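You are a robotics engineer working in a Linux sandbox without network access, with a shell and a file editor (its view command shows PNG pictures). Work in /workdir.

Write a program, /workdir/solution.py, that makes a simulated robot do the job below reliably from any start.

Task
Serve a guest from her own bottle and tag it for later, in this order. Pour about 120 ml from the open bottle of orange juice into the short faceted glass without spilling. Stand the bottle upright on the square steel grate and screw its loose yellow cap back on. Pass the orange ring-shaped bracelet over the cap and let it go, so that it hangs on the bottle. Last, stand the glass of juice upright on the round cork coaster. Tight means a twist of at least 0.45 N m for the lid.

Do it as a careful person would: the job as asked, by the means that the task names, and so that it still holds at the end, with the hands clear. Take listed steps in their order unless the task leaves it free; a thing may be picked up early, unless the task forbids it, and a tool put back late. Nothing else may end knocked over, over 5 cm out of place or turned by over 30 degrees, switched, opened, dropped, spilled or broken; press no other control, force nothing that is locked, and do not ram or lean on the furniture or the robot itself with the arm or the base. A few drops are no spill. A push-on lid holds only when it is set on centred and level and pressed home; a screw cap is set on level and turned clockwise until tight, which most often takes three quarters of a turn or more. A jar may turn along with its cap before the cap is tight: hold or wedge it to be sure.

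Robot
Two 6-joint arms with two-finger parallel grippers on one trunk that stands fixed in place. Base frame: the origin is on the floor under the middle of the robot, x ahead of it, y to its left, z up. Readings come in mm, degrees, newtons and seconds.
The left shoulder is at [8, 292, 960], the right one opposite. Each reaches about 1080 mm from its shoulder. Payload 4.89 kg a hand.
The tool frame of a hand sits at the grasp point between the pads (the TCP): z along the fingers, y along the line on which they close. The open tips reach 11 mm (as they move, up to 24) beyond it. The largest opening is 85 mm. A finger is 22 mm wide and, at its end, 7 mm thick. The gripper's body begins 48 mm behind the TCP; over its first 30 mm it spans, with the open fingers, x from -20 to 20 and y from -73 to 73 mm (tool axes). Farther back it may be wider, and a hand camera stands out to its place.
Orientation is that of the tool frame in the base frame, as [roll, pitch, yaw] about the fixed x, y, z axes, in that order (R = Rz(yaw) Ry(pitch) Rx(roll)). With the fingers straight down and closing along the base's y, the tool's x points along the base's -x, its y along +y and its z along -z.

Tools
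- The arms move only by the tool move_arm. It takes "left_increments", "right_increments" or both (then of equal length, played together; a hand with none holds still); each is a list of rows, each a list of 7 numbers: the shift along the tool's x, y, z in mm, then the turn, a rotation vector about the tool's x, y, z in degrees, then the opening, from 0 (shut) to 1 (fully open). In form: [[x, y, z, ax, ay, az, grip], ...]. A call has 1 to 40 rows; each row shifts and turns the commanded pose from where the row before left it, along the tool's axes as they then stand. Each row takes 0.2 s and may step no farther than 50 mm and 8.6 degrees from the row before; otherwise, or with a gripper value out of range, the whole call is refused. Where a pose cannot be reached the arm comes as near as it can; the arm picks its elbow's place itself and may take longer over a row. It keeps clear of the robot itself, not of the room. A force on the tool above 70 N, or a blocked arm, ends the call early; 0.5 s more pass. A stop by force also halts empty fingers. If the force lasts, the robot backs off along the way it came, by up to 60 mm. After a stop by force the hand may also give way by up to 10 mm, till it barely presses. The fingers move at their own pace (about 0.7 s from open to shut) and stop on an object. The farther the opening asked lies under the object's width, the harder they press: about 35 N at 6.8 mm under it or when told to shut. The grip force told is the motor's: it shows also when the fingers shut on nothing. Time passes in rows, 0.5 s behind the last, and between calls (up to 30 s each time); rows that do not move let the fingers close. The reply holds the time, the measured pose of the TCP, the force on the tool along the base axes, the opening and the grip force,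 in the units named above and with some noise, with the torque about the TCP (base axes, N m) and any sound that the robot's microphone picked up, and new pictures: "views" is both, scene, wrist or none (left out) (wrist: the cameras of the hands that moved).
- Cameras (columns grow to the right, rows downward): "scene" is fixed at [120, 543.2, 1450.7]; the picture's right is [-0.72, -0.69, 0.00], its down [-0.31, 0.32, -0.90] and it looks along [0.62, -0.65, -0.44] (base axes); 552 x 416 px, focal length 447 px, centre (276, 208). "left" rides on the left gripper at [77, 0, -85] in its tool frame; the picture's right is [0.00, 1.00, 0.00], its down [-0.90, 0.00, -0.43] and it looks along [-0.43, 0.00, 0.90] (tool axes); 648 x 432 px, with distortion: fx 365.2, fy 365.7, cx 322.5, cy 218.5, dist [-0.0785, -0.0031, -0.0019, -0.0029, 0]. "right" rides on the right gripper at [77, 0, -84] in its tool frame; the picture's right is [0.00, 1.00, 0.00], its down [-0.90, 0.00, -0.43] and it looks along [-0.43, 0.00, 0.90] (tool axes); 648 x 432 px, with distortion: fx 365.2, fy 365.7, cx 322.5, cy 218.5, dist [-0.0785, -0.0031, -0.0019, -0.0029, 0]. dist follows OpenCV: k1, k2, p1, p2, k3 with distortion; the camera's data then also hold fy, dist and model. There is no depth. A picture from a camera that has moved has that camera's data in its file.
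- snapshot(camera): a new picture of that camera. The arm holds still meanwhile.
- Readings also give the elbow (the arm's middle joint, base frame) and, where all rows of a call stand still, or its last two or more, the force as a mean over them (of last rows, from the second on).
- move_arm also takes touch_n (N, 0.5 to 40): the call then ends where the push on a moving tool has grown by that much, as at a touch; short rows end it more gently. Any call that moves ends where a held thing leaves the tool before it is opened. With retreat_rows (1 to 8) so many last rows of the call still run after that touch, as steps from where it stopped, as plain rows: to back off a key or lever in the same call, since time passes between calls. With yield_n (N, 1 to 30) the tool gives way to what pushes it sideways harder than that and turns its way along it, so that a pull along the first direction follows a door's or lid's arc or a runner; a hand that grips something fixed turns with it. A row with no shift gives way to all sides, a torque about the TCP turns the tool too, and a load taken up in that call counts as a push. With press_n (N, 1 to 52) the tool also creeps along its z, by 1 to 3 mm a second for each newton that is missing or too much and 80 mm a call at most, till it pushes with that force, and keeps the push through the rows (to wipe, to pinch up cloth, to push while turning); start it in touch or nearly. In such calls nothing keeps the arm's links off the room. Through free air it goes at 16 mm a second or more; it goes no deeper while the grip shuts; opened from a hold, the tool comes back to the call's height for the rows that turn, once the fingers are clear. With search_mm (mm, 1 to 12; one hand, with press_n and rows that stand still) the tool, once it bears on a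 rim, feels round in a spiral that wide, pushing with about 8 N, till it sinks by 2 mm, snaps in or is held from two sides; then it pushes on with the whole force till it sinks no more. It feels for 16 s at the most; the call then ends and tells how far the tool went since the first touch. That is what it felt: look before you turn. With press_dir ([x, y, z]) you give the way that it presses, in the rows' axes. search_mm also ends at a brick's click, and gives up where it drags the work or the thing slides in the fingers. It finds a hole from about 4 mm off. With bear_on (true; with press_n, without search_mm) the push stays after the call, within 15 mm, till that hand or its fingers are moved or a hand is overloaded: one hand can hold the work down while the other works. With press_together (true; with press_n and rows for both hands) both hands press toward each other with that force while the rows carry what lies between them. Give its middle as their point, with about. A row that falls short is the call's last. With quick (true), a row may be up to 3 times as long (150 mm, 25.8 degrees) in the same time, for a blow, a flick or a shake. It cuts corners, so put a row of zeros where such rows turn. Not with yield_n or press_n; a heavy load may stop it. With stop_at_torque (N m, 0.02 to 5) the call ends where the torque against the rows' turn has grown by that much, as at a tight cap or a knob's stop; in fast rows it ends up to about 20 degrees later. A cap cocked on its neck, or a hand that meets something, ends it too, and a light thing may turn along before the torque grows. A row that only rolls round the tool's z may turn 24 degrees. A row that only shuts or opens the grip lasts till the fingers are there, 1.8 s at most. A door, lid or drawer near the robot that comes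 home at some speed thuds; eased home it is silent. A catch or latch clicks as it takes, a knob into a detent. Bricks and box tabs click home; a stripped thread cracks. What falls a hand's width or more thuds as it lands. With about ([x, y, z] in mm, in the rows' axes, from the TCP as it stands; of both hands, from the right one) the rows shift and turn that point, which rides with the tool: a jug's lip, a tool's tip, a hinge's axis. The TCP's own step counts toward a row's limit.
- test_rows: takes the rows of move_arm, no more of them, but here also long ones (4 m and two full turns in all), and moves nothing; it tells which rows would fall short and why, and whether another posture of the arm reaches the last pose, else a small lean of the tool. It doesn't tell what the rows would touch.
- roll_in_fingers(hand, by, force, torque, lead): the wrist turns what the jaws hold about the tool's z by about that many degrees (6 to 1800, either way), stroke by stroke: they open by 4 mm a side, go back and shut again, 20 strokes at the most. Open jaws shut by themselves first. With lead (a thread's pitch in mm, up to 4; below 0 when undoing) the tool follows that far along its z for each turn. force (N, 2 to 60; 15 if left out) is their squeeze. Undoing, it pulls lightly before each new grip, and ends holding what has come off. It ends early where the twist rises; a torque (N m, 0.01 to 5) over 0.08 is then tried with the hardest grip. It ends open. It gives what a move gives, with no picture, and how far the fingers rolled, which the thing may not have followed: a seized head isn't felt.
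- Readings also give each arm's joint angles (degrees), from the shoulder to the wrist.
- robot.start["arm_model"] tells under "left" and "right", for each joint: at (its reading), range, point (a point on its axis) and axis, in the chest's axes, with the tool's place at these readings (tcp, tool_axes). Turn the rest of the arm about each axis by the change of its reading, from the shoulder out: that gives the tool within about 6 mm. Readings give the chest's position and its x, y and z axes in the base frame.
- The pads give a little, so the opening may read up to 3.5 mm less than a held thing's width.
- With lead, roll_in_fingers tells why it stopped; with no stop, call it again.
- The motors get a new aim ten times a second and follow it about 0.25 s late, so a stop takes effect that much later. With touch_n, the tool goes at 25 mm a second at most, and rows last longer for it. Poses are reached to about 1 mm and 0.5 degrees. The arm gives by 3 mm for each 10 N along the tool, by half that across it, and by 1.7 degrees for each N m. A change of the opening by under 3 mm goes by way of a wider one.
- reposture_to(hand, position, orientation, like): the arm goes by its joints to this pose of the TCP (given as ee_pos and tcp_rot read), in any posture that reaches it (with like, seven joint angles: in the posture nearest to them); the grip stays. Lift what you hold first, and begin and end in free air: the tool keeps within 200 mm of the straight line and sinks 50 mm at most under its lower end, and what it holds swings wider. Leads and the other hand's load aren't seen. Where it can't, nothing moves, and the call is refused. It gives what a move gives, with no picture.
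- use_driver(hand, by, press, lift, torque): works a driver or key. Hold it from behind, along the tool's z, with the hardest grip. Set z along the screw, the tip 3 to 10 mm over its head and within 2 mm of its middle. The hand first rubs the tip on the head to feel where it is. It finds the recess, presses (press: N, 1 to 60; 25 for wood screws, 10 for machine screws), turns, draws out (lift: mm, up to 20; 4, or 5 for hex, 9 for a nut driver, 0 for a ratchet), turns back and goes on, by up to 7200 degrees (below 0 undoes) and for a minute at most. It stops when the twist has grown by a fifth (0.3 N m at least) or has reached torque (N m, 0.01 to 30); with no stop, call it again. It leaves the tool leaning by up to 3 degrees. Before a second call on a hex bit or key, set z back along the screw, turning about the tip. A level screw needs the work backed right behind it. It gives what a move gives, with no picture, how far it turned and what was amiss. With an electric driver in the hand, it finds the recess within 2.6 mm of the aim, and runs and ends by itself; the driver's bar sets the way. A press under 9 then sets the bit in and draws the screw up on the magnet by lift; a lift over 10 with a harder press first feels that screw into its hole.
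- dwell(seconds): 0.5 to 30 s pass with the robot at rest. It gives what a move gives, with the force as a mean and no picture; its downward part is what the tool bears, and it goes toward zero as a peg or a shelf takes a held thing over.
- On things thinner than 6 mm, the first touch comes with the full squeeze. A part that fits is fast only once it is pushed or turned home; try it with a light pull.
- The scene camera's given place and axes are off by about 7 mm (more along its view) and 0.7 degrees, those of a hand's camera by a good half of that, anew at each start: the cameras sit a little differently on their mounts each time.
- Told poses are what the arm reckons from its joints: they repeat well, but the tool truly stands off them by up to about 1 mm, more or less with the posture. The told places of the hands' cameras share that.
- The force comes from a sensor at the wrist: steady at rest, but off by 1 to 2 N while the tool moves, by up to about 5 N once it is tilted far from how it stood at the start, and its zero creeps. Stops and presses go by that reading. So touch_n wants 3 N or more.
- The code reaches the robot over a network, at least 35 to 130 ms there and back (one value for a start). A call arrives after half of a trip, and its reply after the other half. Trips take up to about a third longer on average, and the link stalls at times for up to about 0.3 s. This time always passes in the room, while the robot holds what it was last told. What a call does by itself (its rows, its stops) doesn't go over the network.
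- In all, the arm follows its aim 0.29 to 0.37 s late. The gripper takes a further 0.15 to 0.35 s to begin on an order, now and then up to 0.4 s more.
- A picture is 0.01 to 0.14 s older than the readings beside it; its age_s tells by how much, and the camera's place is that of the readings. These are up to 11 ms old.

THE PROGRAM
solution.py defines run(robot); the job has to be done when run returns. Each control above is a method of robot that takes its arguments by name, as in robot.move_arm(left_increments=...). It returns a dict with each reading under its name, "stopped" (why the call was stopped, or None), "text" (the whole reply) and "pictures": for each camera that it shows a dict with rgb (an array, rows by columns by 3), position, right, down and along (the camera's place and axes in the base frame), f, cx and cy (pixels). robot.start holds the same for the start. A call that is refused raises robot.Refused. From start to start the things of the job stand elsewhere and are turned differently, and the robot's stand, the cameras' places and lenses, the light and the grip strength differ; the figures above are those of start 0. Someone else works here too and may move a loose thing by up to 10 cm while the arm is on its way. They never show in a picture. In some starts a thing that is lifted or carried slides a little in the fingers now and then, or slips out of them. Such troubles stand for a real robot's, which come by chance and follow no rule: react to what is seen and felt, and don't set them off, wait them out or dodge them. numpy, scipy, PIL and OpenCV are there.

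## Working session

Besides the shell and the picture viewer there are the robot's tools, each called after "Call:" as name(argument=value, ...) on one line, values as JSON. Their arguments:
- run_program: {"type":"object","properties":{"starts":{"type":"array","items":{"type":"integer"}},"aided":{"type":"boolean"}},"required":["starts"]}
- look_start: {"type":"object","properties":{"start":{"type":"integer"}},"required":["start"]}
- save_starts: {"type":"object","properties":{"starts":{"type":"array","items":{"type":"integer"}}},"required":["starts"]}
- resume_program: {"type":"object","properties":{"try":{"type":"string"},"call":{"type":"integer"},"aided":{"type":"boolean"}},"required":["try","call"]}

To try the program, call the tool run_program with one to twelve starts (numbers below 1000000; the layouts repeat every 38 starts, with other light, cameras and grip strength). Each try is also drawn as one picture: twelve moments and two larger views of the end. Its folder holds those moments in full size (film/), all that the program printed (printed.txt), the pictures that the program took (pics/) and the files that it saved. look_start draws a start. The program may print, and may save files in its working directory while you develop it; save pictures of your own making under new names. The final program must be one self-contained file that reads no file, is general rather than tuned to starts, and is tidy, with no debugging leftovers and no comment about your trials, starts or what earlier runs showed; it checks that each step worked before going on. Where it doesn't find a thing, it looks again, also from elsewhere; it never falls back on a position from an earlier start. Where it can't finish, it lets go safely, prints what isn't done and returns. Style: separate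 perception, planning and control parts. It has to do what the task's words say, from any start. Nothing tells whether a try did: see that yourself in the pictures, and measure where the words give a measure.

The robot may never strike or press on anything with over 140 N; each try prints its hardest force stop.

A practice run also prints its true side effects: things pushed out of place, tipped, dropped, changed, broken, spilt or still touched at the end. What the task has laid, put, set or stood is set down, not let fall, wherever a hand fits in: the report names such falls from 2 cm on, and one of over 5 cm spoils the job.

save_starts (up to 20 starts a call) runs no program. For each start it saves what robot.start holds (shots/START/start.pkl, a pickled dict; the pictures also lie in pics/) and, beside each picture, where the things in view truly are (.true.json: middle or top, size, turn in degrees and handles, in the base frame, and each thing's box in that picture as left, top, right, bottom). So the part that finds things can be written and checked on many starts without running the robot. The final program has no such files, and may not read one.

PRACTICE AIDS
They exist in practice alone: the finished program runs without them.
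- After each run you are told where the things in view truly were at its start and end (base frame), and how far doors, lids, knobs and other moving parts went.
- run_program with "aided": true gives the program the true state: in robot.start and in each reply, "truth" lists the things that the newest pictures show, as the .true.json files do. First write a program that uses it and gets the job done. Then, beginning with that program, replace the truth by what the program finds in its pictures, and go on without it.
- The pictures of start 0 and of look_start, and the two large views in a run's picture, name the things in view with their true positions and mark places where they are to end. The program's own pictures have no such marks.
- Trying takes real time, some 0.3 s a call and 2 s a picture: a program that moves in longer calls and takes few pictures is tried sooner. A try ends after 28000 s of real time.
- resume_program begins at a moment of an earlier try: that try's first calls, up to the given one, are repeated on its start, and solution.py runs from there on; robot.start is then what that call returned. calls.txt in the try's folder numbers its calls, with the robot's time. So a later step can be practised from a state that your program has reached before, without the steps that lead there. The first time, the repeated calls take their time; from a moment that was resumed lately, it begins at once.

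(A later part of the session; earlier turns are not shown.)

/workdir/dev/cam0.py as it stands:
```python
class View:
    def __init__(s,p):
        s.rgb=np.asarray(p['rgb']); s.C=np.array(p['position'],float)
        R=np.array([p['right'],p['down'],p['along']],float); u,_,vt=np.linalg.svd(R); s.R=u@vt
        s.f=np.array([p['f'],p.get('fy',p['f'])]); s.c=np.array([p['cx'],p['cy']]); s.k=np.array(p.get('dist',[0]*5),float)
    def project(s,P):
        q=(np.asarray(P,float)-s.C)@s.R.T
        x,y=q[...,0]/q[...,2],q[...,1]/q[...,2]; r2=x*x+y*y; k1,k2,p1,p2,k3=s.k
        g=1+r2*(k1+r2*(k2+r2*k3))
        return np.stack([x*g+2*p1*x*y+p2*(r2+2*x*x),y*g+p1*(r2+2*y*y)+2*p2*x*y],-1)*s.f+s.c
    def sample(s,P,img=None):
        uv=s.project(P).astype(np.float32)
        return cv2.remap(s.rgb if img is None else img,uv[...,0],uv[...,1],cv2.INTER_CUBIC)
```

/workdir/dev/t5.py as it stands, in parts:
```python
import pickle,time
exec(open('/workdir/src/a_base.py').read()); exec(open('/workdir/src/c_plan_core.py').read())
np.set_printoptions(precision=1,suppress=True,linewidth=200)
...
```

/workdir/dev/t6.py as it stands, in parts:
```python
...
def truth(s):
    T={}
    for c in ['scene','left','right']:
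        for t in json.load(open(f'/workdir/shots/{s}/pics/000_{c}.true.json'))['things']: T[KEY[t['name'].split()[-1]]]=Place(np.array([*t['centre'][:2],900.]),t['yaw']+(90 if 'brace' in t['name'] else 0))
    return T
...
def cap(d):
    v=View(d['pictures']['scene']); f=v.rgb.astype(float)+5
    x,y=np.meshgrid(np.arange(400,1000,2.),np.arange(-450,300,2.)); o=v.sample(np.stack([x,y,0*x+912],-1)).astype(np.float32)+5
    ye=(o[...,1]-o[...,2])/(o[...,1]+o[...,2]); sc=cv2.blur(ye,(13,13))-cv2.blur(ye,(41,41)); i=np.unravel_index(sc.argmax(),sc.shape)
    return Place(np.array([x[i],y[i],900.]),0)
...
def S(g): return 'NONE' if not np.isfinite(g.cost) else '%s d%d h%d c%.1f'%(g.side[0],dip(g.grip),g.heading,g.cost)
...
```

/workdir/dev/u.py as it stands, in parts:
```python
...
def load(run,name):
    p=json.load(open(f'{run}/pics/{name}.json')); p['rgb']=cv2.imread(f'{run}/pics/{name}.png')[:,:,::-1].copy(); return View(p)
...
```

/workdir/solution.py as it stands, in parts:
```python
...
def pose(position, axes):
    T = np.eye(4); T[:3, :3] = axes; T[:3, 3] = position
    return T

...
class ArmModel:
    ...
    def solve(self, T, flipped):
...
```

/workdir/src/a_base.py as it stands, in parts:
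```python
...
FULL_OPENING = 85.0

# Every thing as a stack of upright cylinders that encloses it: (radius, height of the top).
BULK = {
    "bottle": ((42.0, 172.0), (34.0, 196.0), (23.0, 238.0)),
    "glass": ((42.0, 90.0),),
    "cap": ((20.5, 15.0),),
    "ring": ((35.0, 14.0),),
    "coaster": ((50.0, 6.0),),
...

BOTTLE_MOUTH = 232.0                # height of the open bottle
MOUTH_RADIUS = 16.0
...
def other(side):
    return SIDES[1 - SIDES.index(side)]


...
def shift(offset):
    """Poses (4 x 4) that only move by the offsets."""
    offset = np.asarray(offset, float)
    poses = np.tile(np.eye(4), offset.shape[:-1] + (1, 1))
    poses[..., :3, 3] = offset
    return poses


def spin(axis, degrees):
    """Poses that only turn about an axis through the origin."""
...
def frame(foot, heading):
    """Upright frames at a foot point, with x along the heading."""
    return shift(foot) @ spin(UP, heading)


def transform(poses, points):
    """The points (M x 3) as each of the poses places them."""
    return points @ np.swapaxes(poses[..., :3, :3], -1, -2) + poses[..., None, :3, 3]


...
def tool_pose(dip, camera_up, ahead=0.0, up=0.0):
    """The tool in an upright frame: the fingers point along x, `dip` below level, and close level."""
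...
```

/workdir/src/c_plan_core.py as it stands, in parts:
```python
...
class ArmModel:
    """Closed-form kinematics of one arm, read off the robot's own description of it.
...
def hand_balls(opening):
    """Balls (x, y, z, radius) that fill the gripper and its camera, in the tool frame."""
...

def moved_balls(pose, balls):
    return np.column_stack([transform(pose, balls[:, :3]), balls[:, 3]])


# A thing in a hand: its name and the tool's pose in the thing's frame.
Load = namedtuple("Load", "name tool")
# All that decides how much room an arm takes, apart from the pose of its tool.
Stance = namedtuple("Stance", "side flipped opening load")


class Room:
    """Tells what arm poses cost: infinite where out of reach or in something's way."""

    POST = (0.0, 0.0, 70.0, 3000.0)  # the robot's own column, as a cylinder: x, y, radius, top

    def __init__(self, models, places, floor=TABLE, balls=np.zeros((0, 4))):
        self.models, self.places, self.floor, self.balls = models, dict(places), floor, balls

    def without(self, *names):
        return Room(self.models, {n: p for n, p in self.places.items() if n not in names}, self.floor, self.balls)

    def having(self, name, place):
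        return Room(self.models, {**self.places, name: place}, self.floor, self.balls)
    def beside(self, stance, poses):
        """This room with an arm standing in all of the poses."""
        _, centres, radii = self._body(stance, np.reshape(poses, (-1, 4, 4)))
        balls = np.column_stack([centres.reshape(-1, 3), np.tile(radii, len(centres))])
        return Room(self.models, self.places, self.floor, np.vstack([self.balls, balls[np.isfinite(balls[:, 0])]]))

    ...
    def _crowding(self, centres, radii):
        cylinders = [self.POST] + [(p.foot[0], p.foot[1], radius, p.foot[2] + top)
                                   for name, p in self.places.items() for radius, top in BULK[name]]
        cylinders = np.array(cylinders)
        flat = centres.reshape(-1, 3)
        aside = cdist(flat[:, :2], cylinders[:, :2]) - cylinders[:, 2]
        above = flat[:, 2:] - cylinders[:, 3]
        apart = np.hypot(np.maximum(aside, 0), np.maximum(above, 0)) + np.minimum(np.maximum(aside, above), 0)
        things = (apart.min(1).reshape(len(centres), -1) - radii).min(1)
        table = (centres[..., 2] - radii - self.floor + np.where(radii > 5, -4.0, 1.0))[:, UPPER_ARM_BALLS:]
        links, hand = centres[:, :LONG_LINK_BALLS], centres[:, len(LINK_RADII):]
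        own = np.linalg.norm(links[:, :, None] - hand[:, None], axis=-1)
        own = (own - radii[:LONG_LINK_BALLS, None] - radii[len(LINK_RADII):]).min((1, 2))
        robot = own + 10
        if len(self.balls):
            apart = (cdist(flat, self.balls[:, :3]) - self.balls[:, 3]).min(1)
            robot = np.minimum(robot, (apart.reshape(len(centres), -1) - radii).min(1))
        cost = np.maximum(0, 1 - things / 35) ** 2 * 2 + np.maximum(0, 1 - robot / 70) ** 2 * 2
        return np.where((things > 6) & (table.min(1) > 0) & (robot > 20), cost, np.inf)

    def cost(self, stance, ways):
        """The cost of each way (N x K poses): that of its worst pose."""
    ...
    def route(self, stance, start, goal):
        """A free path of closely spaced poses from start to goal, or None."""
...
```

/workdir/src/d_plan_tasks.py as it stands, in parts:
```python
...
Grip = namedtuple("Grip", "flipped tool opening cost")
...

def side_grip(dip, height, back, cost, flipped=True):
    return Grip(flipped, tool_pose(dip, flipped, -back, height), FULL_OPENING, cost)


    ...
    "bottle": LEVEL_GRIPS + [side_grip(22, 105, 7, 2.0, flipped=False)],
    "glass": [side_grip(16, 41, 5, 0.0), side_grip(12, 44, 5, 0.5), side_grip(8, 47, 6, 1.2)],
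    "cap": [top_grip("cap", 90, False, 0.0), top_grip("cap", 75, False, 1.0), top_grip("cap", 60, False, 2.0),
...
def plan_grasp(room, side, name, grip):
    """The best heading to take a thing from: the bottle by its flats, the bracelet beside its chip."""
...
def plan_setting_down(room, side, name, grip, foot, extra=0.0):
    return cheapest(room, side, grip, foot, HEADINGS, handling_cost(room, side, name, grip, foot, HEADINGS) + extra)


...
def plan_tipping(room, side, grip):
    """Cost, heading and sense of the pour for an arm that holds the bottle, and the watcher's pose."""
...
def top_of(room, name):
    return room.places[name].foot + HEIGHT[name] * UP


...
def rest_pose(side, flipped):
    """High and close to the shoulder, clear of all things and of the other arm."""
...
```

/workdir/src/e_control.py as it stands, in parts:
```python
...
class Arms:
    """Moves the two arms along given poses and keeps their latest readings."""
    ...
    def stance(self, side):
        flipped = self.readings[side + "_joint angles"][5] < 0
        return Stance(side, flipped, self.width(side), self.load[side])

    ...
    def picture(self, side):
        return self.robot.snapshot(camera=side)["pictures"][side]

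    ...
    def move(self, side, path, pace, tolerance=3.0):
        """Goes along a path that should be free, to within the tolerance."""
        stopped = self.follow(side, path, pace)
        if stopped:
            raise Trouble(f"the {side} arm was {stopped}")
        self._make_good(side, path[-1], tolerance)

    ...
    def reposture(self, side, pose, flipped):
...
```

View /workdir/dev/m.png

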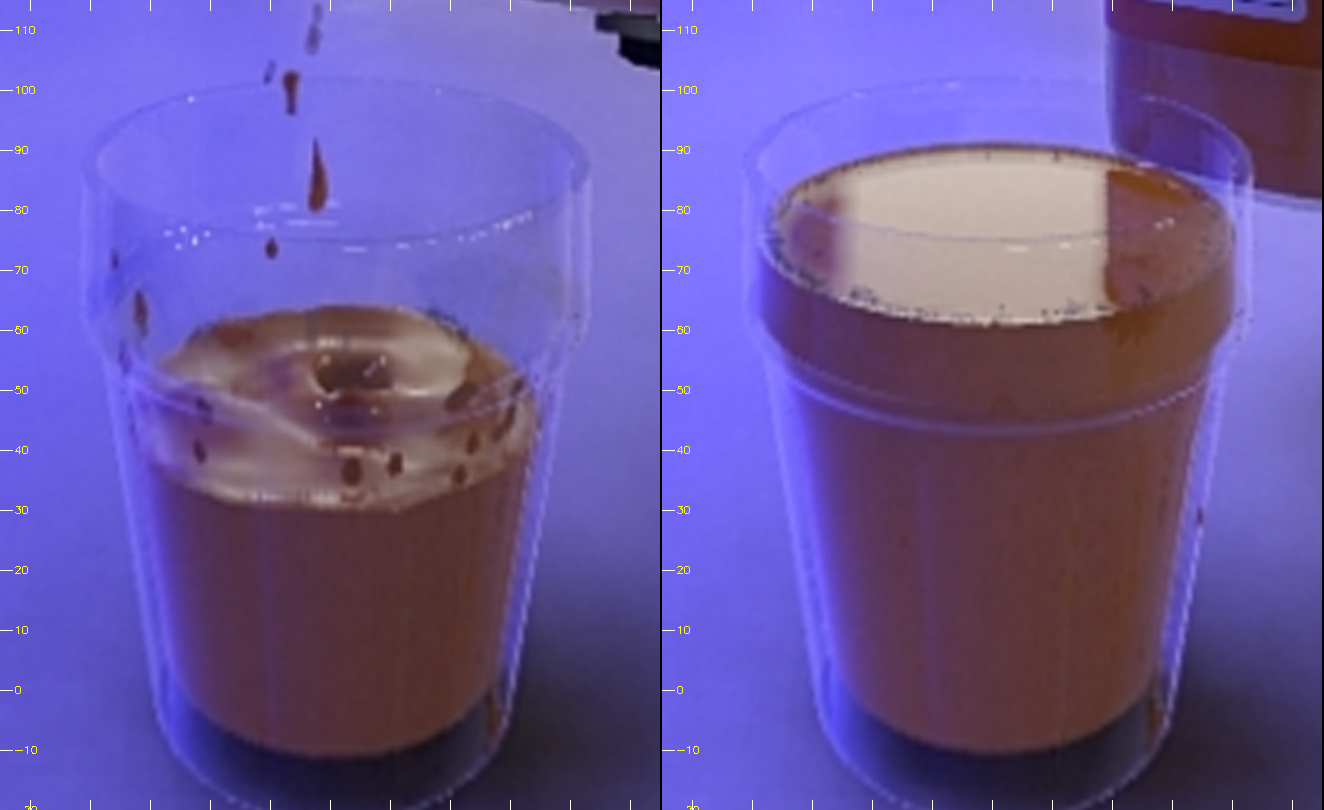

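```bash
cd /workdir; python - <<'E'
import re
p='src/a_base.py'; s=open(p).read()
old=s[s.index('# Every thing as a stack'):s.index('BOTTLE_MOUTH =')]
new='''# The size of each thing: its height, and the radius that its foot print fits in.
HEIGHT = {"bottle": 238.0, "glass": 90.0, "cap": 15.0, "ring": 14.0, "coaster": 6.0, "grate": 14.0}
RADIUS = {"bottle": 42.0, "glass": 42.0, "cap": 20.5, "ring": 35.0, "coaster": 50.0, "grate": 92.0}
GRATE_SIDE = 136.0
'''
s=s.replace(old,new); open(p,'w').write(s)
p='src/c_plan_core.py'; s=open(p).read()
s=s.replace('''def moved_balls(pose, balls):
    return np.column_stack([transform(pose, balls[:, :3]), balls[:, 3]])
''','''def moved_balls(pose, balls):
    return np.column_stack([transform(pose, balls[:, :3]), balls[:, 3]])


def cylinders_of(name, place):
    """Upright cylinders (x, y, top, radius) that together enclose a standing thing."""
    if name == "bottle":
        parts = [(0, 0, 172, RADIUS[name]), (0, 0, 196, 34), (0, 0, HEIGHT[name], 23)]
    elif name == "grate":
        parts = [(x, y, HEIGHT[name], 21) for x in (-50, 50) for y in (-50, 50)] + [(0, 0, HEIGHT[name], 70)]
    else:
        parts = [(0, 0, HEIGHT[name], RADIUS[name])]
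    return moved_balls(frame(*place), np.array(parts, float))
''')
s=s.replace('''    POST = (0.0, 0.0, 70.0, 3000.0)  # the robot's own column, as a cylinder: x, y, radius, top
''','''    POST = (0.0, 0.0, 3000.0, 70.0)  # the robot's own column, as a cylinder
''')
s=s.replace('''        cylinders = [self.POST] + [(p.foot[0], p.foot[1], radius, p.foot[2] + top)
                                   for name, p in self.places.items() for radius, top in BULK[name]]
        cylinders = np.array(cylinders)
        flat = centres.reshape(-1, 3)
        aside = cdist(flat[:, :2], cylinders[:, :2]) - cylinders[:, 2]
        above = flat[:, 2:] - cylinders[:, 3]
''','''        cylinders = np.vstack([self.POST, *itertools.starmap(cylinders_of, self.places.items())])
        flat = centres.reshape(-1, 3)
        aside = cdist(flat[:, :2], cylinders[:, :2]) - cylinders[:, 3]
        above = flat[:, 2:] - cylinders[:, 2]
''')
open(p,'w').write(s)
p='src/d_plan_tasks.py'; s=open(p).read()
s=s.replace('''def side_grip(dip, height, back, cost, flipped=True):
    return Grip(flipped, tool_pose(dip, flipped, -back, height), FULL_OPENING, cost)
''','''def side_grip(dip, height, back, cost, flipped=True):
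    return Grip(flipped, tool_pose(dip, True, -back, height), FULL_OPENING, cost)
''')
s=s.replace('''side_grip(8, 47, 6, 1.2)],''','''side_grip(8, 47, 6, 1.2),
              side_grip(28, 40, 11, 3.0, flipped=False)],''')
open(p,'w').write(s)
E
cd dev; time python t6.py
```

```text
 0 pour l d0 h-12 c4.2 | h30 s-1 c5.5 relay c2.1 [850.  60. 900.] -> r d0 h-2 c0.6 || cap[ 744 -116] r d90 h25 c0.5 ring r d90 h30 c0.3 glass l d16 h-50 c0.1 0.6s
 1 pour NONE relay c8.4 [730.  60. 900.] -> r d0 h11 c0.2 || cap[716 -64] r d60 h30 c8.5 ring r d48 h10 c2.0 glass l d16 h-30 c0.0 0.3s
 2 pour r d0 h-11 c0.1 | h10 s1 c1.5 || cap[ 700 -280] r d90 h50 c0.7 ring r d90 h30 c0.1 glass r d16 h50 c0.7 0.4s
 3 pour r d0 h41 c0.1 | h0 s1 c1.5 || cap[686 -52] r d75 h70 c3.2 ring r d75 h40 c0.6 glass l d16 h-15 c0.0 0.4s
 4 pour NONE relay c2.9 [910. 120. 900.] -> r d0 h18 c0.0 || cap[ 796 -160] r d75 h90 c4.0 ring r d75 h15 c0.5 glass l d16 h-20 c0.0 0.4s
 5 pour r d0 h-17 c0.1 | h10 s1 c1.4 || cap[ 802 -180] r d90 h20 c0.5 ring r d48 h15 c2.1 glass r d16 h25 c0.2 0.3s
 6 pour l d0 h-55 c1.4 | h30 s-1 c2.7 || cap[600 -22] l d90 h-40 c0.5 ring r d60 h35 c1.1 glass l d16 h-10 c0.0 0.4s
 7 pour NONE relay c7.8 [940. 150. 900.] -> r d0 h-15 c2.8 || cap[776  18] r d60 h80 c5.4 ring r d60 h30 c1.1 glass l d16 h-40 c0.1 0.6s
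 8 pour r d0 h17 c0.0 | h10 s1 c1.4 || cap[700  48] r d90 h35 c0.5 ring r d90 h40 c0.0 glass l d16 h-45 c0.2 0.5s
 9 pour r d0 h33 c2.6 | h30 s1 c3.9 || cap[718 -54] r d75 h75 c3.1 ring r d75 h25 c0.5 glass l d16 h-55 c0.4 0.4s
10 pour l d0 h-33 c0.0 | h20 s-1 c1.4 || cap[ 501 -100] l d90 h-50 c0.5 ring r d75 h25 c0.6 glass l d16 h-10 c0.0 0.5s
11 pour l d0 h-60 c0.6 | h30 s-1 c1.9 || cap[600  16] r d90 h20 c0.7 ring l d90 h-60 c0.0 glass l d16 h-10 c0.2 0.4s
12 pour l d0 h-39 c0.1 | h10 s-1 c1.4 || cap[784 -60] r d75 h25 c3.3 ring r d75 h10 c0.7 glass l d16 h-5 c0.0 0.3s
13 pour l d0 h-21 c0.2 | h30 s-1 c1.5 || cap[600  19] l d75 h-35 c2.5 ring l d75 h-55 c0.5 glass l d16 h-25 c0.1 0.4s
14 pour l d0 h-75 c1.0 | h30 s-1 c2.3 || cap[ 628 -110] r d90 h35 c0.5 ring r d75 h10 c0.5 glass l d16 h-45 c0.4 0.4s
15 pour r d0 h9 c0.0 | h10 s1 c1.4 || cap[600 -52] l d90 h-40 c1.5 ring r d75 h-5 c0.8 glass l d16 h-25 c0.1 0.5s
16 pour r d0 h18 c0.0 | h30 s1 c1.3 || cap[ 578 -100] r d90 h30 c0.5 ring r d75 h-5 c0.5 glass l d16 h-50 c0.2 0.4s
17 pour NONE relay c3.0 [940.  60. 900.] -> l d0 h-57 c1.7 || cap[742  36] l d75 h-165 c3.2 ring r d90 h55 c0.1 glass l d16 h-20 c0.0 1.1s
18 pour l d0 h-13 c0.2 | h0 s-1 c2.3 || cap[ 704 -104] l d75 h-40 c3.0 ring l d48 h-55 c2.0 glass r d16 h20 c1.3 0.2s
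19 pour l d0 h-14 c1.4 | h30 s-1 c2.7 || cap[812 132] l d75 h-130 c2.9 ring r d38 h30 c3.7 glass l d16 h-20 c0.1 0.3s
20 pour l d0 h-45 c0.1 | h10 s-1 c1.7 || cap[750 -94] r d90 h25 c0.5 ring r d48 h-10 c2.1 glass l d28 h-35 c6.5 0.4s
21 pour r d0 h10 c0.1 | h0 s1 c1.4 || cap[ 566 -100] l d90 h-45 c0.5 ring r d75 h0 c0.5 glass l d28 h25 c6.6 0.4s
22 pour r d0 h10 c0.1 | h0 s1 c1.5 || cap[ 700 -225] r d75 h165 c3.0 ring r d90 h0 c0.0 glass r d12 h15 c3.1 0.3s
23 pour NONE relay cinf None || cap[ 694 -114] r d75 h25 c3.0 ring r d75 h5 c0.5 glass r d16 h25 c0.1 1.7s
24 pour r d0 h43 c0.3 | h30 s1 c1.6 || cap[600 -89] r d90 h30 c0.5 ring r d90 h10 c0.0 glass l d16 h-25 c0.0 0.4s
25 pour r d0 h18 c0.1 | h10 s1 c1.5 || cap[ 564 -100] r d90 h105 c1.2 ring r d90 h-30 c0.1 glass l d16 h-20 c0.1 0.4s
26 pour r d0 h26 c0.7 | h10 s1 c2.1 || cap[ 716 -322] r d90 h10 c0.5 ring r d90 h55 c0.2 glass l d16 h-25 c0.0 0.4s
27 pour r d0 h-11 c0.9 | h30 s1 c2.2 || cap[ 607 -100] r d90 h30 c0.5 ring r d75 h5 c0.5 glass l d16 h-25 c0.1 0.5s
28 pour l d0 h-22 c0.9 | h30 s-1 c2.3 || cap[594   2] l d90 h-40 c0.9 ring l d90 h-30 c0.1 glass l d16 h-40 c0.4 0.4s
29 pour l d0 h-59 c2.0 | h10 s-1 c4.0 relay c4.6 [730.   0. 900.] || cap[ 776 -140] l d60 h-40 c5.3 ring r d38 h-30 c4.7 glass l d12 h-10 c2.9 0.4s
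30 pour NONE relay c3.0 [910.  30. 900.] -> r d0 h-37 c0.2 || cap[ 700 -216] r d90 h105 c1.3 ring r d90 h20 c0.4 glass l d16 h-25 c0.0 0.4s
31 pour l d0 h-21 c0.0 | h30 s-1 c1.3 || cap[724 -62] r d90 h30 c0.5 ring r d90 h45 c0.1 glass l d16 h-15 c0.1 0.4s
32 pour r d0 h15 c0.1 | h10 s1 c1.4 || cap[ 710 -178] r d75 h120 c3.9 ring r d75 h-45 c0.7 glass l d16 h0 c0.1 0.3s
33 pour l d0 h18 c0.3 | h30 s-1 c1.7 || cap[ 804 -132] r d90 h20 c0.5 ring r d90 h-10 c0.0 glass l d12 h-15 c2.4 0.4s
34 pour r d0 h7 c0.1 | h10 s1 c1.5 || cap[ 648 -132] r d90 h70 c0.7 ring r d75 h50 c0.6 glass l d16 h-55 c0.4 0.4s
35 pour r d0 h11 c0.0 | h30 s1 c1.4 || cap[651 -50] r d75 h30 c3.0 ring r d75 h5 c0.5 glass l d16 h-40 c0.1 0.4s
36 pour r d0 h49 c0.3 | h10 s1 c1.6 || cap[600 -58] l d90 h-40 c0.5 ring r d48 h0 c2.0 glass r d16 h30 c0.0 0.4s
37 pour l d0 h-32 c0.1 | h30 s-1 c1.5 || cap[ 643 -150] r d90 h45 c0.6 ring r d75 h10 c0.5 glass l d12 h-30 c3.2 0.4s
real	0m17.803s
user	0m17.524s
sys	0m0.274s
```

```bash
cd /workdir/dev; cat > t9.py <<'E'
from t6 import *
for s in (0,1,4,7,17,20,21,23,29,30):
    d=pickle.load(open(f'/workdir/shots/{s}/start.pkl','rb')); M={a:ArmModel(d,a) for a in SIDES}
    P=truth(s); P.setdefault('cap',cap(d)); R=Room(M,P)
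    print(s,{n:(int(p.foot[0]),int(p.foot[1]),int(p.yaw)) for n,p in P.items()})
    print('   bottle',[S(plan_grasp(R,a,'bottle',g)) for a in SIDES for g in GRIPS['bottle']])
    print('   glass',[S(plan_grasp(R,a,'glass',g)) for a in SIDES for g in GRIPS['glass']])
    print('   tip',[round(plan_tipping(R,a,LEVEL_GRIPS[0]).cost,1) for a in SIDES], 'stand',[S(plan_setting_down(R,a,'bottle',LEVEL_GRIPS[0],top_of(R,'grate'))) for a in SIDES])
E
python t9.py
```

```text
0 {'bottle': (968, -76, -92), 'glass': (988, 198, 94), 'grate': (633, 40, 84), 'ring': (738, -346, 67), 'coaster': (839, 301, -9), 'cap': (744, -116, 0)}
   bottle ['l d0 h-12 c4.2', 'l d0 h-12 c4.6', 'l d22 h-2 c2.3', 'r d0 h-2 c0.1', 'r d0 h-2 c1.1', 'r d22 h-7 c3.3']
   glass ['l d16 h5 c0.1', 'l d12 h5 c0.6', 'l d8 h5 c1.3', 'l d28 h-20 c3.1', 'NONE', 'NONE', 'NONE', 'NONE']
   tip [np.float64(1.3), inf] stand ['l d0 h-35 c0.0', 'r d0 h40 c0.0']
1 {'bottle': (1062, -203, 101), 'glass': (1079, 174, 65), 'grate': (903, -29, -121), 'ring': (712, -306, 199), 'coaster': (884, 335, 168), 'cap': (716, -64, 0)}
   bottle ['NONE', 'NONE', 'NONE', 'r d0 h11 c0.2', 'r d0 h11 c1.1', 'NONE']
   glass ['NONE', 'NONE', 'NONE', 'l d28 h10 c3.8', 'NONE', 'NONE', 'NONE', 'NONE']
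   tip [np.float64(1.4), inf] stand ['l d0 h-30 c0.0', 'r d0 h25 c0.0']
4 {'bottle': (1000, -346, -162), 'glass': (1044, 177, -145), 'grate': (777, -63, 93), 'ring': (644, -258, -17), 'coaster': (635, 186, 111), 'cap': (796, -160, 0)}
   bottle ['NONE', 'NONE', 'NONE', 'r d0 h18 c0.0', 'r d0 h18 c1.0', 'r d22 h18 c2.0']
   glass ['l d16 h-15 c1.6', 'l d12 h-15 c1.0', 'l d8 h-15 c1.3', 'l d28 h-25 c3.0', 'NONE', 'NONE', 'NONE', 'NONE']
   tip [np.float64(1.3), inf] stand ['l d0 h-35 c0.0', 'r d0 h25 c0.0']
7 {'bottle': (1004, -106, 160), 'glass': (1085, 275, 15), 'grate': (709, 137, -90), 'ring': (735, -238, 249), 'coaster': (607, 322, -121), 'cap': (776, 18, 0)}
   bottle ['NONE', 'NONE', 'NONE', 'r d0 h-15 c2.8', 'r d0 h-15 c3.3', 'r d22 h-20 c2.1']
   glass ['NONE', 'NONE', 'l d8 h-10 c2.3', 'l d28 h-20 c3.0', 'NONE', 'NONE', 'NONE', 'NONE']
   tip [np.float64(2.1), inf] stand ['l d0 h-25 c0.0', 'r d0 h40 c0.0']
17 {'bottle': (988, 199, -147), 'glass': (862, 229, 37), 'grate': (634, -7, 94), 'ring': (767, -144, -89), 'coaster': (639, 149, 83), 'cap': (742, 36, 0)}
   bottle ['NONE', 'NONE', 'l d22 h-62 c5.2', 'NONE', 'NONE', 'NONE']
   glass ['l d16 h-15 c0.0', 'l d12 h-15 c0.5', 'l d8 h-15 c1.2', 'l d28 h-20 c3.0', 'NONE', 'NONE', 'r d8 h35 c2.6', 'r d28 h75 c4.0']
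   tip [np.float64(1.3), np.float64(1.3)] stand ['l d0 h-35 c0.0', 'r d0 h35 c0.0']
20 {'bottle': (762, -181, -135), 'glass': (1031, -36, -54), 'grate': (587, 54, 146), 'ring': (1038, -245, 132), 'coaster': (987, 212, 78), 'cap': (750, -94, 0)}
   bottle ['l d0 h-45 c0.1', 'l d0 h-45 c1.1', 'l d22 h-50 c3.3', 'r d0 h45 c0.6', 'r d0 h45 c1.6', 'r d22 h45 c2.2']
   glass ['NONE', 'NONE', 'NONE', 'l d28 h-35 c3.5', 'NONE', 'NONE', 'NONE', 'r d28 h60 c5.5']
   tip [np.float64(1.7), np.float64(1.3)] stand ['l d0 h-35 c0.0', 'r d0 h40 c0.0']
21 {'bottle': (537, -20, -80), 'glass': (850, -120, 169), 'grate': (695, 51, -52), 'ring': (705, -333, -38), 'coaster': (811, 237, -111), 'cap': (566, -100, -90)}
   bottle ['l d0 h10 c1.2', 'l d0 h10 c2.2', 'l d22 h10 c2.6', 'r d0 h10 c0.1', 'r d0 h10 c1.1', 'r d22 h10 c2.1']
   glass ['NONE', 'NONE', 'NONE', 'l d28 h-80 c3.4', 'r d16 h20 c0.0', 'r d12 h20 c0.5', 'r d8 h20 c1.2', 'r d28 h30 c3.1']
   tip [np.float64(1.3), np.float64(1.3)] stand ['l d0 h-30 c0.0', 'r d0 h35 c0.0']
23 {'bottle': (1042, -171, -117), 'glass': (933, 2, -76), 'grate': (682, 85, 125), 'ring': (708, -441, 44), 'coaster': (668, 260, 21), 'cap': (694, -114, 0)}
   bottle ['NONE', 'NONE', 'NONE', 'NONE', 'NONE', 'r d22 h-27 c2.8']
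   glass ['l d16 h-40 c0.2', 'l d12 h-45 c0.6', 'l d8 h-55 c1.5', 'l d28 h-65 c3.2', 'r d16 h25 c0.0', 'r d12 h40 c0.5', 'r d8 h45 c1.3', 'r d28 h50 c3.2']
   tip [np.float64(1.3), np.float64(1.3)] stand ['l d0 h-30 c0.0', 'r d0 h40 c0.0']
29 {'bottle': (928, -68, -64), 'glass': (1078, 271, 148), 'grate': (879, 177, -140), 'ring': (1005, -305, 113), 'coaster': (621, 171, -42), 'cap': (776, -140, 0)}
   bottle ['l d0 h-59 c2.0', 'l d0 h-64 c2.7', 'l d22 h-64 c2.2', 'r d0 h26 c0.2', 'r d0 h26 c1.2', 'r d22 h36 c4.5']
   glass ['NONE', 'l d12 h-10 c2.4', 'l d8 h-10 c2.0', 'l d28 h-20 c3.0', 'NONE', 'NONE', 'NONE', 'NONE']
   tip [np.float64(2.0), inf] stand ['l d0 h-15 c0.0', 'r d0 h35 c0.1']
30 {'bottle': (966, -384, 143), 'glass': (1021, 109, 52), 'grate': (730, -106, -90), 'ring': (566, -215, 228), 'coaster': (849, 223, 59), 'cap': (700, -216, -90)}
   bottle ['NONE', 'NONE', 'NONE', 'r d0 h-37 c0.2', 'r d0 h-37 c1.2', 'r d22 h-37 c2.1']
   glass ['l d16 h-15 c1.4', 'l d12 h-10 c1.1', 'l d8 h-5 c1.4', 'l d28 h-55 c3.2', 'NONE', 'NONE', 'NONE', 'NONE']
   tip [np.float64(1.3), inf] stand ['l d0 h-40 c0.0', 'r d0 h25 c0.0']
```

```bash
cd /workdir; cat > dev/spy.py <<'E'


# ---- development only: records every call ----
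import pickle as _pickle, sys as _sys, time as _time, traceback as _tb
np.set_printoptions(precision=1, suppress=True, linewidth=200)
LOG = []
TRUTH = {}
_KEY = {'bottle': 'bottle', 'glass': 'glass', 'grate': 'grate', 'bracelet': 'ring', 'coaster': 'coaster', 'lid': 'cap'}
def note(**kw):
    LOG.append(dict(call='note', **kw))
class Spy:
    def __init__(s, robot):
        s._r = robot; s.start = robot.start; s.Refused = robot.Refused
        s._take('start', {}, robot.start)
    def _take(s, name, kw, r):
        tags = []; f = _sys._getframe(2)
        while f and len(tags) < 9:
            if f.f_code.co_name == 'run': break
            n = f.f_locals.get('name'); tags.append(f.f_code.co_name + (':' + n if isinstance(n, str) else '')); f = f.f_back
        truth = r.get('truth') or []
        truth = {_KEY.get(t['name'].split()[-1], t['name']): t for t in (truth['things'] if isinstance(truth, dict) else truth)}
        if r.get('pictures'): TRUTH.update(truth)
        rr = {k: v for k, v in r.items() if k not in ('pictures', 'truth')}
        pics = {c: {k: v for k, v in p.items() if k != 'rgb'} for c, p in (r.get('pictures') or {}).items()}
        LOG.append(dict(call=name, kw=kw, r=rr, pics=pics, truth=truth, tags=tags[::-1], wall=_time.time(), cpu=_time.process_time()))
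    def __getattr__(s, name):
        def call(**kw):
            r = getattr(s._r, name)(**kw); s._take(name, kw, r); return r
        return call
_real_run = run
def run(robot):
    try:
        _real_run(Spy(robot))
    except Exception:
        print(_tb.format_exc())
    finally:
        _pickle.dump(LOG, open('log.pkl', 'wb'))
        calls = [e for e in LOG if e['call'] != 'note']
        print('calls', len(calls), 'pics', sum(len(e['pics']) for e in calls), 'wall %.0f cpu %.0f' % (calls[-1]['wall'] - calls[0]['wall'], calls[-1]['cpu'] - calls[0]['cpu']), 'sim', [e['r']['time'] for e in calls if 'time' in e['r']][-1])
E
cat > dev/build.py <<'E'
import sys,glob
extra=sys.argv[1:]
parts=sorted(glob.glob('/workdir/src/*.py'))
s=''.join(open(p).read() for p in parts)+''.join(open(f'/workdir/dev/{e}.py').read() for e in extra)
open('/workdir/solution.py','w').write(s)
compile(s,'solution.py','exec'); print(len(s.splitlines()),'lines')
E
cat > dev/x_survey.py <<'E'

def run(robot):
    arms=Arms(robot)
    def go(side,goal):
        o=other(side)
        room=Room(arms.models,{},floor=1140.0).beside(arms.stance(o),arms.pose(o))
        path=room.route(arms.stance(side),arms.pose(side),goal)
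        if path is None: print('no route',side,goal[:3,3]); return
        arms.move(side,path,BRISK)
    for side,y in (('left',1),('right',-1)):
        for x,z,dip in ((430,1260,90),(640,1230,90),(800,1200,70)):
            go(side,frame((x,240*y,z),0.0)@tool_pose(dip,False)); arms.picture(side)
        go(side,rest_pose(side,False))
        arms.reposture(side,rest_pose(side,True),True)
        for x,z,dip in ((620,1220,25),(900,1170,40)):
            go(side,frame((x,250*y,z),0.0)@tool_pose(dip,True)); arms.picture(side)
        go(side,rest_pose(side,True))
    robot.snapshot(camera='scene')
E
python dev/build.py x_survey spy
cat > dev/t10.py <<'E'
from t6 import *
d=pickle.load(open(f'/workdir/shots/0/start.pkl','rb')); M={a:ArmModel(d,a) for a in SIDES}
R=Room(M,{},floor=1140.)
for side,y in (('left',1),('right',-1)):
    for fl,rows in ((False,((430,1260,90),(640,1230,90),(800,1200,70))),(True,((620,1220,25),(900,1170,40)))):
        for x,z,dip in rows:
            P=frame((x,245*y,z),0.0)@tool_pose(dip,fl); print(side,fl,x,R.cost(Stance(side,fl,85,None),P[None,None]),M[side].solve(P[None],fl)[0])
    # joint-linear flip
    m=d['arm_model'][side]; used=[0,1,3,4,5,6]
    pts=np.array(m['point'])[used]+d['chest position']; ax=np.array(m['axis'])[used]; q0=np.array(m['at'])[used]
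    T0=shift(np.array(m['tcp'])+d['chest position']); T0[:3,:3]=np.array(m['tool_axes']).T
    qa,qb=(M[side].solve(rest_pose(side,f)[None],f)[0][0] for f in (False,True)); print(qa,qb)
    for t in np.linspace(0,1,11):
        q=qa+(qb-qa)*t; T=np.eye(4)
        for p,a,dq in zip(pts,ax,q-q0): T=T@shift(p)@spin(a,dq)@shift(-p)
        T=T@T0; b=moved_balls(T,hand_balls(85)); print(T[:3,3],T[:3,2],(b[:,2]-b[:,3]).min(), (b[:,0]+b[:,3]).max())
E
cd dev; python t10.py
```

```text
972 lines
left False 430 [0.] [[  6.2 -11.5  82.8  71.3  90.    6.2]]
left False 640 [0.] [[ 4.  15.3 59.6 74.9 90.   4. ]]
left False 800 [0.] [[  3.5  25.7  57.  102.6  91.2   3.3]]
left True 620 [0.] [[  6.7   1.4  84.6 -29.2 -96.1   2.8]]
left True 900 [inf] [[  3.6   nan   nan   nan -92.7   2.3]]
[-13.7 -17.7  87.2  69.5  90.  -13.7] [-21.8  -8.1  87.7 -37.1 -70.3  -9.6]
[ 420.  370. 1260.] [-0. -0. -1.] 1249.4379345105808 475.03215259946074
[ 398.8  300.4 1249.6] [-0.1 -0.3 -0.9] 1224.1182031975982 466.7823136585839
[ 386.7  237.5 1265.2] [-0.2 -0.6 -0.8] 1227.963404429669 466.26071905226627
[ 391.8  189.1 1298.7] [-0.2 -0.8 -0.5] 1254.6848841474878 466.72400790243864
[ 417.   161.1 1338.5] [-0.  -1.  -0.3] 1290.1549970090373 472.004458720015
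[ 459.6  157.  1371.9] [ 0.2 -1.  -0.1] 1321.2524780143897 510.89707035876233
[ 511.6  176.6 1388.5] [ 0.4 -0.9  0. ] 1332.0678405595238 557.5459307000392
[ 561.3  216.9 1382.6] [ 0.7 -0.7  0.1] 1321.6139443131433 604.1147033415955
[ 596.8  272.2 1354.3] [ 0.9 -0.5 -0. ] 1302.0107991367472 630.9996994757599
[ 608.1  335.6 1309.9] [ 0.9 -0.3 -0.2] 1275.0668759623156 632.3457581415462
[ 590.  400. 1260.] [ 0.9  0.  -0.4] 1246.837321254481 602.8616897723958
right False 430 [0.] [[  6.2 -11.5  82.8  71.3  90.    6.2]]
right False 640 [0.] [[ 4.  15.3 59.6 74.9 90.   4. ]]
right False 800 [0.] [[  3.5  25.7  57.  102.6  91.2   3.3]]
right True 620 [0.] [[  6.7   1.4  84.5 -29.2 -96.1   2.8]]
right True 900 [inf] [[  3.6   nan   nan   nan -92.7   2.3]]
[-13.7 -17.7  87.2  69.5  90.  -13.7] [-21.8  -8.1  87.7 -37.1 -70.3  -9.6]
[ 420.1 -370.  1260. ] [ 0. -0. -1.] 1249.443069852935 475.0769060161073
[ 398.9 -300.4 1249.6] [-0.1  0.3 -0.9] 1224.1126253752784 466.8290897565553
[ 386.7 -237.5 1265.2] [-0.2  0.6 -0.8] 1227.947110422714 466.31274238661
[ 391.8 -189.1 1298.7] [-0.2  0.8 -0.5] 1254.6604776946772 466.7740855038586
[ 417.  -161.1 1338.4] [-0.   1.  -0.3] 1290.1264354631237 472.03321386872625
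[ 459.6 -157.  1371.8] [ 0.2  1.  -0.1] 1321.2221391596702 510.9184865080162
[ 511.6 -176.6 1388.5] [0.4 0.9 0. ] 1332.0293297291023 557.5608899028683
[ 561.4 -216.8 1382.6] [0.7 0.7 0.1] 1321.5842715604963 604.1341669714457
[ 596.8 -272.2 1354.3] [ 0.9  0.5 -0. ] 1301.9934103274577 631.0277270823624
[ 608.1 -335.5 1309.8] [ 0.9  0.3 -0.2] 1275.0644982382803 632.3869654303716
[ 590. -400. 1260.] [ 0.9  0.  -0.4] 1246.8460187459616 602.9180424936128
```

```bash
cd /workdir; sed -i 's/(900,1170,40)/(830,1170,28)/' dev/x_survey.py dev/t10.py; cd dev; python t10.py | grep True; cd ..; python dev/build.py x_survey spy
```

```text
left True 620 [0.] [[  6.7   1.4  84.6 -29.2 -96.1   2.8]]
left True 830 [0.] [[  4.2  32.1  50.3 -35.7 -93.7   2. ]]
right True 620 [0.] [[  6.7   1.4  84.5 -29.2 -96.1   2.8]]
right True 830 [0.] [[  4.2  32.1  50.2 -35.7 -93.7   2. ]]
972 lines
```

Call:
run_program(starts=[0,1,2,3,4,5,6,7,8,9,10,11], aided=true)

```text
start 0: the program ran to its end; ended at 38 s after 28 calls; force stops 0; side effects: none; picture: runs/008_start0/film.png
truly, at the start (base frame, mm): orange juice bottle middle [968.0, -76.0, 1016.0], turned -92.0 degrees; faceted glass middle [988.0, 198.0, 945.0], turned 94.0 degrees; drip tray grate middle [633.0, 40.0, 907.0], turned 84.0 degrees; guest bracelet middle [738.0, -346.0, 907.0], turned -23.0 degrees; coaster middle [839.0, 301.0, 903.0], turned -9.0 degrees
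truly, at the end (base frame, mm): orange juice bottle middle [968.0, -76.0, 1016.0], turned -92.0 degrees; faceted glass middle [988.0, 198.0, 945.0], turned 94.0 degrees; drip tray grate middle [633.0, 40.0, 907.0], turned 84.0 degrees; guest bracelet middle [738.0, -346.0, 907.0], turned -23.0 degrees; coaster middle [839.0, 301.0, 903.0], turned -9.0 degrees
calls 29 pics 14 wall 64 cpu 0 sim 37.5

start 1: the program ran to its end; ended at 11 s after 8 calls; force stops 0; side effects: none; picture: runs/008_start1/film.png
truly, at the start (base frame, mm): orange juice bottle middle [1062.0, -203.0, 1016.0], turned 101.0 degrees; faceted glass middle [1079.0, 174.0, 945.0], turned 65.0 degrees; drip tray grate middle [903.0, -29.0, 907.0], turned -121.0 degrees; guest bracelet middle [712.0, -306.0, 907.0], turned 109.0 degrees; coaster middle [884.0, 335.0, 903.0], turned 168.0 degrees
truly, at the end (base frame, mm): orange juice bottle middle [1062.0, -203.0, 1016.0], turned 101.0 degrees; faceted glass middle [1079.0, 174.0, 945.0], turned 65.0 degrees; drip tray grate middle [903.0, -29.0, 907.0], turned -121.0 degrees; guest bracelet middle [712.0, -306.0, 907.0], turned 109.0 degrees; coaster middle [884.0, 335.0, 903.0], turned 168.0 degrees
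Traceback (most recent call last):
  File "solution.py", line 966, in run
    _real_run(Spy(robot))
    ~~~~~~~~~^^^^^^^^^^^^
  File "solution.py", line 929, in run
    arms.reposture(side,rest_pose(side,True),True)
    ~~~~~~~~~~~~~~^^^^^^^^^^^^^^^^^^^^^^^^^^^^^^^^
  File "solution.py", line 913, in reposture
    raise Trouble(f"the {side} wrist did not change its posture")
<run_path>.Trouble: the left wrist did not change its posture

calls 9 pics 6 wall 18 cpu 0 sim 10.6

start 2: the program ran to its end; ended at 36 s after 27 calls; force stops 0; side effects: none; picture: runs/008_start2/film.png
truly, at the start (base frame, mm): orange juice bottle middle [967.0, -343.0, 1016.0], turned -101.0 degrees; faceted glass middle [946.0, -96.0, 945.0], turned -14.0 degrees; drip tray grate middle [718.0, -157.0, 907.0], turned 162.0 degrees; guest bracelet middle [773.0, -438.0, 907.0], turned 159.0 degrees; coaster middle [632.0, 175.0, 903.0], turned -60.0 degrees; lid middle [700.0, -280.0, 907.0], turned -90.0 degrees
truly, at the end (base frame, mm): orange juice bottle middle [967.0, -343.0, 1016.0], turned -101.0 degrees; faceted glass middle [946.0, -96.0, 945.0], turned -14.0 degrees; drip tray grate middle [718.0, -157.0, 907.0], turned 162.0 degrees; guest bracelet middle [773.0, -438.0, 907.0], turned 159.0 degrees; coaster middle [632.0, 175.0, 903.0], turned -60.0 degrees; lid middle [700.0, -280.0, 907.0], turned -90.0 degrees
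calls 28 pics 14 wall 57 cpu 0 sim 35.7

start 3: the program ran to its end; ended at 11 s after 9 calls; force stops 0; side effects: none; picture: runs/008_start3/film.png
truly, at the start (base frame, mm): orange juice bottle middle [931.0, 3.0, 1016.0], turned 41.0 degrees; faceted glass middle [949.0, 161.0, 945.0], turned -78.0 degrees; drip tray grate middle [679.0, 93.0, 907.0], turned -146.0 degrees; guest bracelet middle [806.0, -237.0, 907.0], turned 166.0 degrees; coaster middle [617.0, 334.0, 903.0], turned 119.0 degrees
truly, at the end (base frame, mm): orange juice bottle middle [931.0, 3.0, 1016.0], turned 41.0 degrees; faceted glass middle [949.0, 161.0, 945.0], turned -78.0 degrees; drip tray grate middle [679.0, 93.0, 907.0], turned -146.0 degrees; guest bracelet middle [806.0, -237.0, 907.0], turned 166.0 degrees; coaster middle [617.0, 334.0, 903.0], turned 119.0 degrees
Traceback (most recent call last):
  File "solution.py", line 966, in run
    _real_run(Spy(robot))
    ~~~~~~~~~^^^^^^^^^^^^
  File "solution.py", line 929, in run
    arms.reposture(side,rest_pose(side,True),True)
    ~~~~~~~~~~~~~~^^^^^^^^^^^^^^^^^^^^^^^^^^^^^^^^
  File "solution.py", line 913, in reposture
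    raise Trouble(f"the {side} wrist did not change its posture")
<run_path>.Trouble: the left wrist did not change its posture

calls 10 pics 6 wall 20 cpu 0 sim 10.8

start 4: the program ran to its end; ended at 39 s after 28 calls; force stops 0; side effects: none; picture: runs/008_start4/film.png
truly, at the start (base frame, mm): orange juice bottle middle [1000.0, -346.0, 1016.0], turned -162.0 degrees; faceted glass middle [1044.0, 177.0, 945.0], turned -145.0 degrees; drip tray grate middle [777.0, -63.0, 907.0], turned 93.0 degrees; guest bracelet middle [644.0, -258.0, 907.0], turned -107.0 degrees; coaster middle [635.0, 186.0, 903.0], turned 111.0 degrees
truly, at the end (base frame, mm): orange juice bottle middle [1000.0, -346.0, 1016.0], turned -162.0 degrees; faceted glass middle [1044.0, 177.0, 945.0], turned -145.0 degrees; drip tray grate middle [777.0, -63.0, 907.0], turned 93.0 degrees; guest bracelet middle [644.0, -258.0, 907.0], turned -107.0 degrees; coaster middle [635.0, 186.0, 903.0], turned 111.0 degrees
calls 29 pics 14 wall 63 cpu 0 sim 38.4

start 5: the program ran to its end; ended at 38 s after 28 calls; force stops 0; side effects: none; picture: runs/008_start5/film.png
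truly, at the start (base frame, mm): orange juice bottle middle [970.0, -402.0, 1016.0], turned -17.0 degrees; faceted glass middle [971.0, -57.0, 945.0], turned -71.0 degrees; drip tray grate middle [654.0, -43.0, 907.0], turned 112.0 degrees; guest bracelet middle [1060.0, -245.0, 907.0], turned -92.0 degrees; coaster middle [681.0, 189.0, 903.0], turned 78.0 degrees
truly, at the end (base frame, mm): orange juice bottle middle [970.0, -402.0, 1016.0], turned -17.0 degrees; faceted glass middle [971.0, -57.0, 945.0], turned -71.0 degrees; drip tray grate middle [654.0, -43.0, 907.0], turned 112.0 degrees; guest bracelet middle [1060.0, -245.0, 907.0], turned -92.0 degrees; coaster middle [681.0, 189.0, 903.0], turned 78.0 degrees
calls 29 pics 14 wall 60 cpu 0 sim 37.6

start 6: the program ran to its end; ended at 38 s after 28 calls; force stops 0; side effects: none; picture: runs/008_start6/film.png
truly, at the start (base frame, mm): orange juice bottle middle [936.0, -96.0, 1016.0], turned 35.0 degrees; faceted glass middle [926.0, 239.0, 945.0], turned 89.0 degrees; drip tray grate middle [720.0, 119.0, 907.0], turned -107.0 degrees; guest bracelet middle [806.0, -198.0, 907.0], turned 164.0 degrees; coaster middle [609.0, 380.0, 903.0], turned 128.0 degrees
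truly, at the end (base frame, mm): orange juice bottle middle [936.0, -96.0, 1016.0], turned 35.0 degrees; faceted glass middle [926.0, 239.0, 945.0], turned 89.0 degrees; drip tray grate middle [720.0, 119.0, 907.0], turned -107.0 degrees; guest bracelet middle [806.0, -198.0, 907.0], turned 164.0 degrees; coaster middle [609.0, 380.0, 903.0], turned 128.0 degrees
calls 29 pics 14 wall 60 cpu 0 sim 38.0

start 7: the program ran to its end; ended at 35 s after 27 calls; force stops 0; side effects: none; picture: runs/008_start7/film.png
truly, at the start (base frame, mm): orange juice bottle middle [1004.0, -106.0, 1016.0], turned 160.0 degrees; faceted glass middle [1085.0, 275.0, 945.0], turned 15.0 degrees; drip tray grate middle [709.0, 137.0, 907.0], turned -90.0 degrees; guest bracelet middle [735.0, -238.0, 907.0], turned 159.0 degrees; coaster middle [607.0, 322.0, 903.0], turned -121.0 degrees
truly, at the end (base frame, mm): orange juice bottle middle [1004.0, -106.0, 1016.0], turned 160.0 degrees; faceted glass middle [1085.0, 275.0, 945.0], turned 15.0 degrees; drip tray grate middle [709.0, 137.0, 907.0], turned -90.0 degrees; guest bracelet middle [735.0, -238.0, 907.0], turned 159.0 degrees; coaster middle [607.0, 322.0, 903.0], turned -121.0 degrees
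calls 28 pics 14 wall 60 cpu 0 sim 35.2

start 8: the program ran to its end; ended at 35 s after 28 calls; force stops 0; side effects: none; picture: runs/008_start8/film.png
truly, at the start (base frame, mm): orange juice bottle middle [890.0, -80.0, 1016.0], turned -163.0 degrees; faceted glass middle [954.0, 113.0, 945.0], turned -124.0 degrees; drip tray grate middle [543.0, 91.0, 907.0], turned -11.0 degrees; guest bracelet middle [599.0, -66.0, 907.0], turned 169.0 degrees; coaster middle [779.0, 155.0, 903.0], turned 116.0 degrees
truly, at the end (base frame, mm): orange juice bottle middle [890.0, -80.0, 1016.0], turned -163.0 degrees; faceted glass middle [954.0, 113.0, 945.0], turned -124.0 degrees; drip tray grate middle [543.0, 91.0, 907.0], turned -11.0 degrees; guest bracelet middle [599.0, -66.0, 907.0], turned 169.0 degrees; coaster middle [779.0, 155.0, 903.0], turned 116.0 degrees
calls 29 pics 14 wall 60 cpu 0 sim 35.4

start 9: the program ran to its end; ended at 34 s after 27 calls; force stops 0; side effects: none; picture: runs/008_start9/film.png
truly, at the start (base frame, mm): orange juice bottle middle [1059.0, -187.0, 1016.0], turned -52.0 degrees; faceted glass middle [866.0, 39.0, 945.0], turned -67.0 degrees; drip tray grate middle [671.0, 77.0, 907.0], turned 25.0 degrees; guest bracelet middle [770.0, -142.0, 907.0], turned 153.0 degrees; coaster middle [879.0, 306.0, 903.0], turned -97.0 degrees
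truly, at the end (base frame, mm): orange juice bottle middle [1059.0, -187.0, 1016.0], turned -52.0 degrees; faceted glass middle [866.0, 39.0, 945.0], turned -67.0 degrees; drip tray grate middle [671.0, 77.0, 907.0], turned 25.0 degrees; guest bracelet middle [770.0, -142.0, 907.0], turned 153.0 degrees; coaster middle [879.0, 306.0, 903.0], turned -97.0 degrees
calls 28 pics 14 wall 57 cpu 0 sim 34.1

start 10: the program ran to its end; ended at 35 s after 27 calls; force stops 0; side effects: none; picture: runs/008_start10/film.png
truly, at the start (base frame, mm): orange juice bottle middle [758.0, -144.0, 1016.0], turned 57.0 degrees; faceted glass middle [563.0, 254.0, 945.0], turned 94.0 degrees; drip tray grate middle [727.0, 35.0, 907.0], turned 179.0 degrees; guest bracelet middle [578.0, -208.0, 907.0], turned 151.0 degrees; coaster middle [687.0, 196.0, 903.0], turned 102.0 degrees; lid middle [501.0, -100.0, 907.0], turned -90.0 degrees
truly, at the end (base frame, mm): orange juice bottle middle [758.0, -144.0, 1016.0], turned 57.0 degrees; faceted glass middle [563.0, 254.0, 945.0], turned 94.0 degrees; drip tray grate middle [727.0, 35.0, 907.0], turned 179.0 degrees; guest bracelet middle [578.0, -208.0, 907.0], turned 151.0 degrees; coaster middle [687.0, 196.0, 903.0], turned 102.0 degrees
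calls 28 pics 14 wall 60 cpu 0 sim 34.9

start 11: the program ran to its end; ended at 11 s after 9 calls; force stops 0; side effects: none; picture: runs/008_start11/film.png
truly, at the start (base frame, mm): orange juice bottle middle [900.0, 12.0, 1016.0], turned 120.0 degrees; faceted glass middle [913.0, 275.0, 945.0], turned -117.0 degrees; drip tray grate middle [480.0, 131.0, 907.0], turned -89.0 degrees; guest bracelet middle [442.0, -233.0, 907.0], turned -8.0 degrees; coaster middle [511.0, 272.0, 903.0], turned -81.0 degrees; lid middle [600.0, 16.0, 907.0], turned -90.0 degrees
truly, at the end (base frame, mm): orange juice bottle middle [900.0, 12.0, 1016.0], turned 120.0 degrees; faceted glass middle [913.0, 275.0, 945.0], turned -117.0 degrees; drip tray grate middle [480.0, 131.0, 907.0], turned -89.0 degrees; guest bracelet middle [442.0, -233.0, 907.0], turned -8.0 degrees; coaster middle [511.0, 272.0, 903.0], turned -81.0 degrees; lid middle [600.0, 16.0, 907.0], turned -90.0 degrees
Traceback (most recent call last):
  File "solution.py", line 966, in run
    _real_run(Spy(robot))
    ~~~~~~~~~^^^^^^^^^^^^
  File "solution.py", line 929, in run
    arms.reposture(side,rest_pose(side,True),True)
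    ~~~~~~~~~~~~~~^^^^^^^^^^^^^^^^^^^^^^^^^^^^^^^^
  File "solution.py", line 913, in reposture
    raise Trouble(f"the {side} wrist did not change its posture")
<run_path>.Trouble: the left wrist did not change its posture

calls 10 pics 6 wall 19 cpu 0 sim 11.3
```

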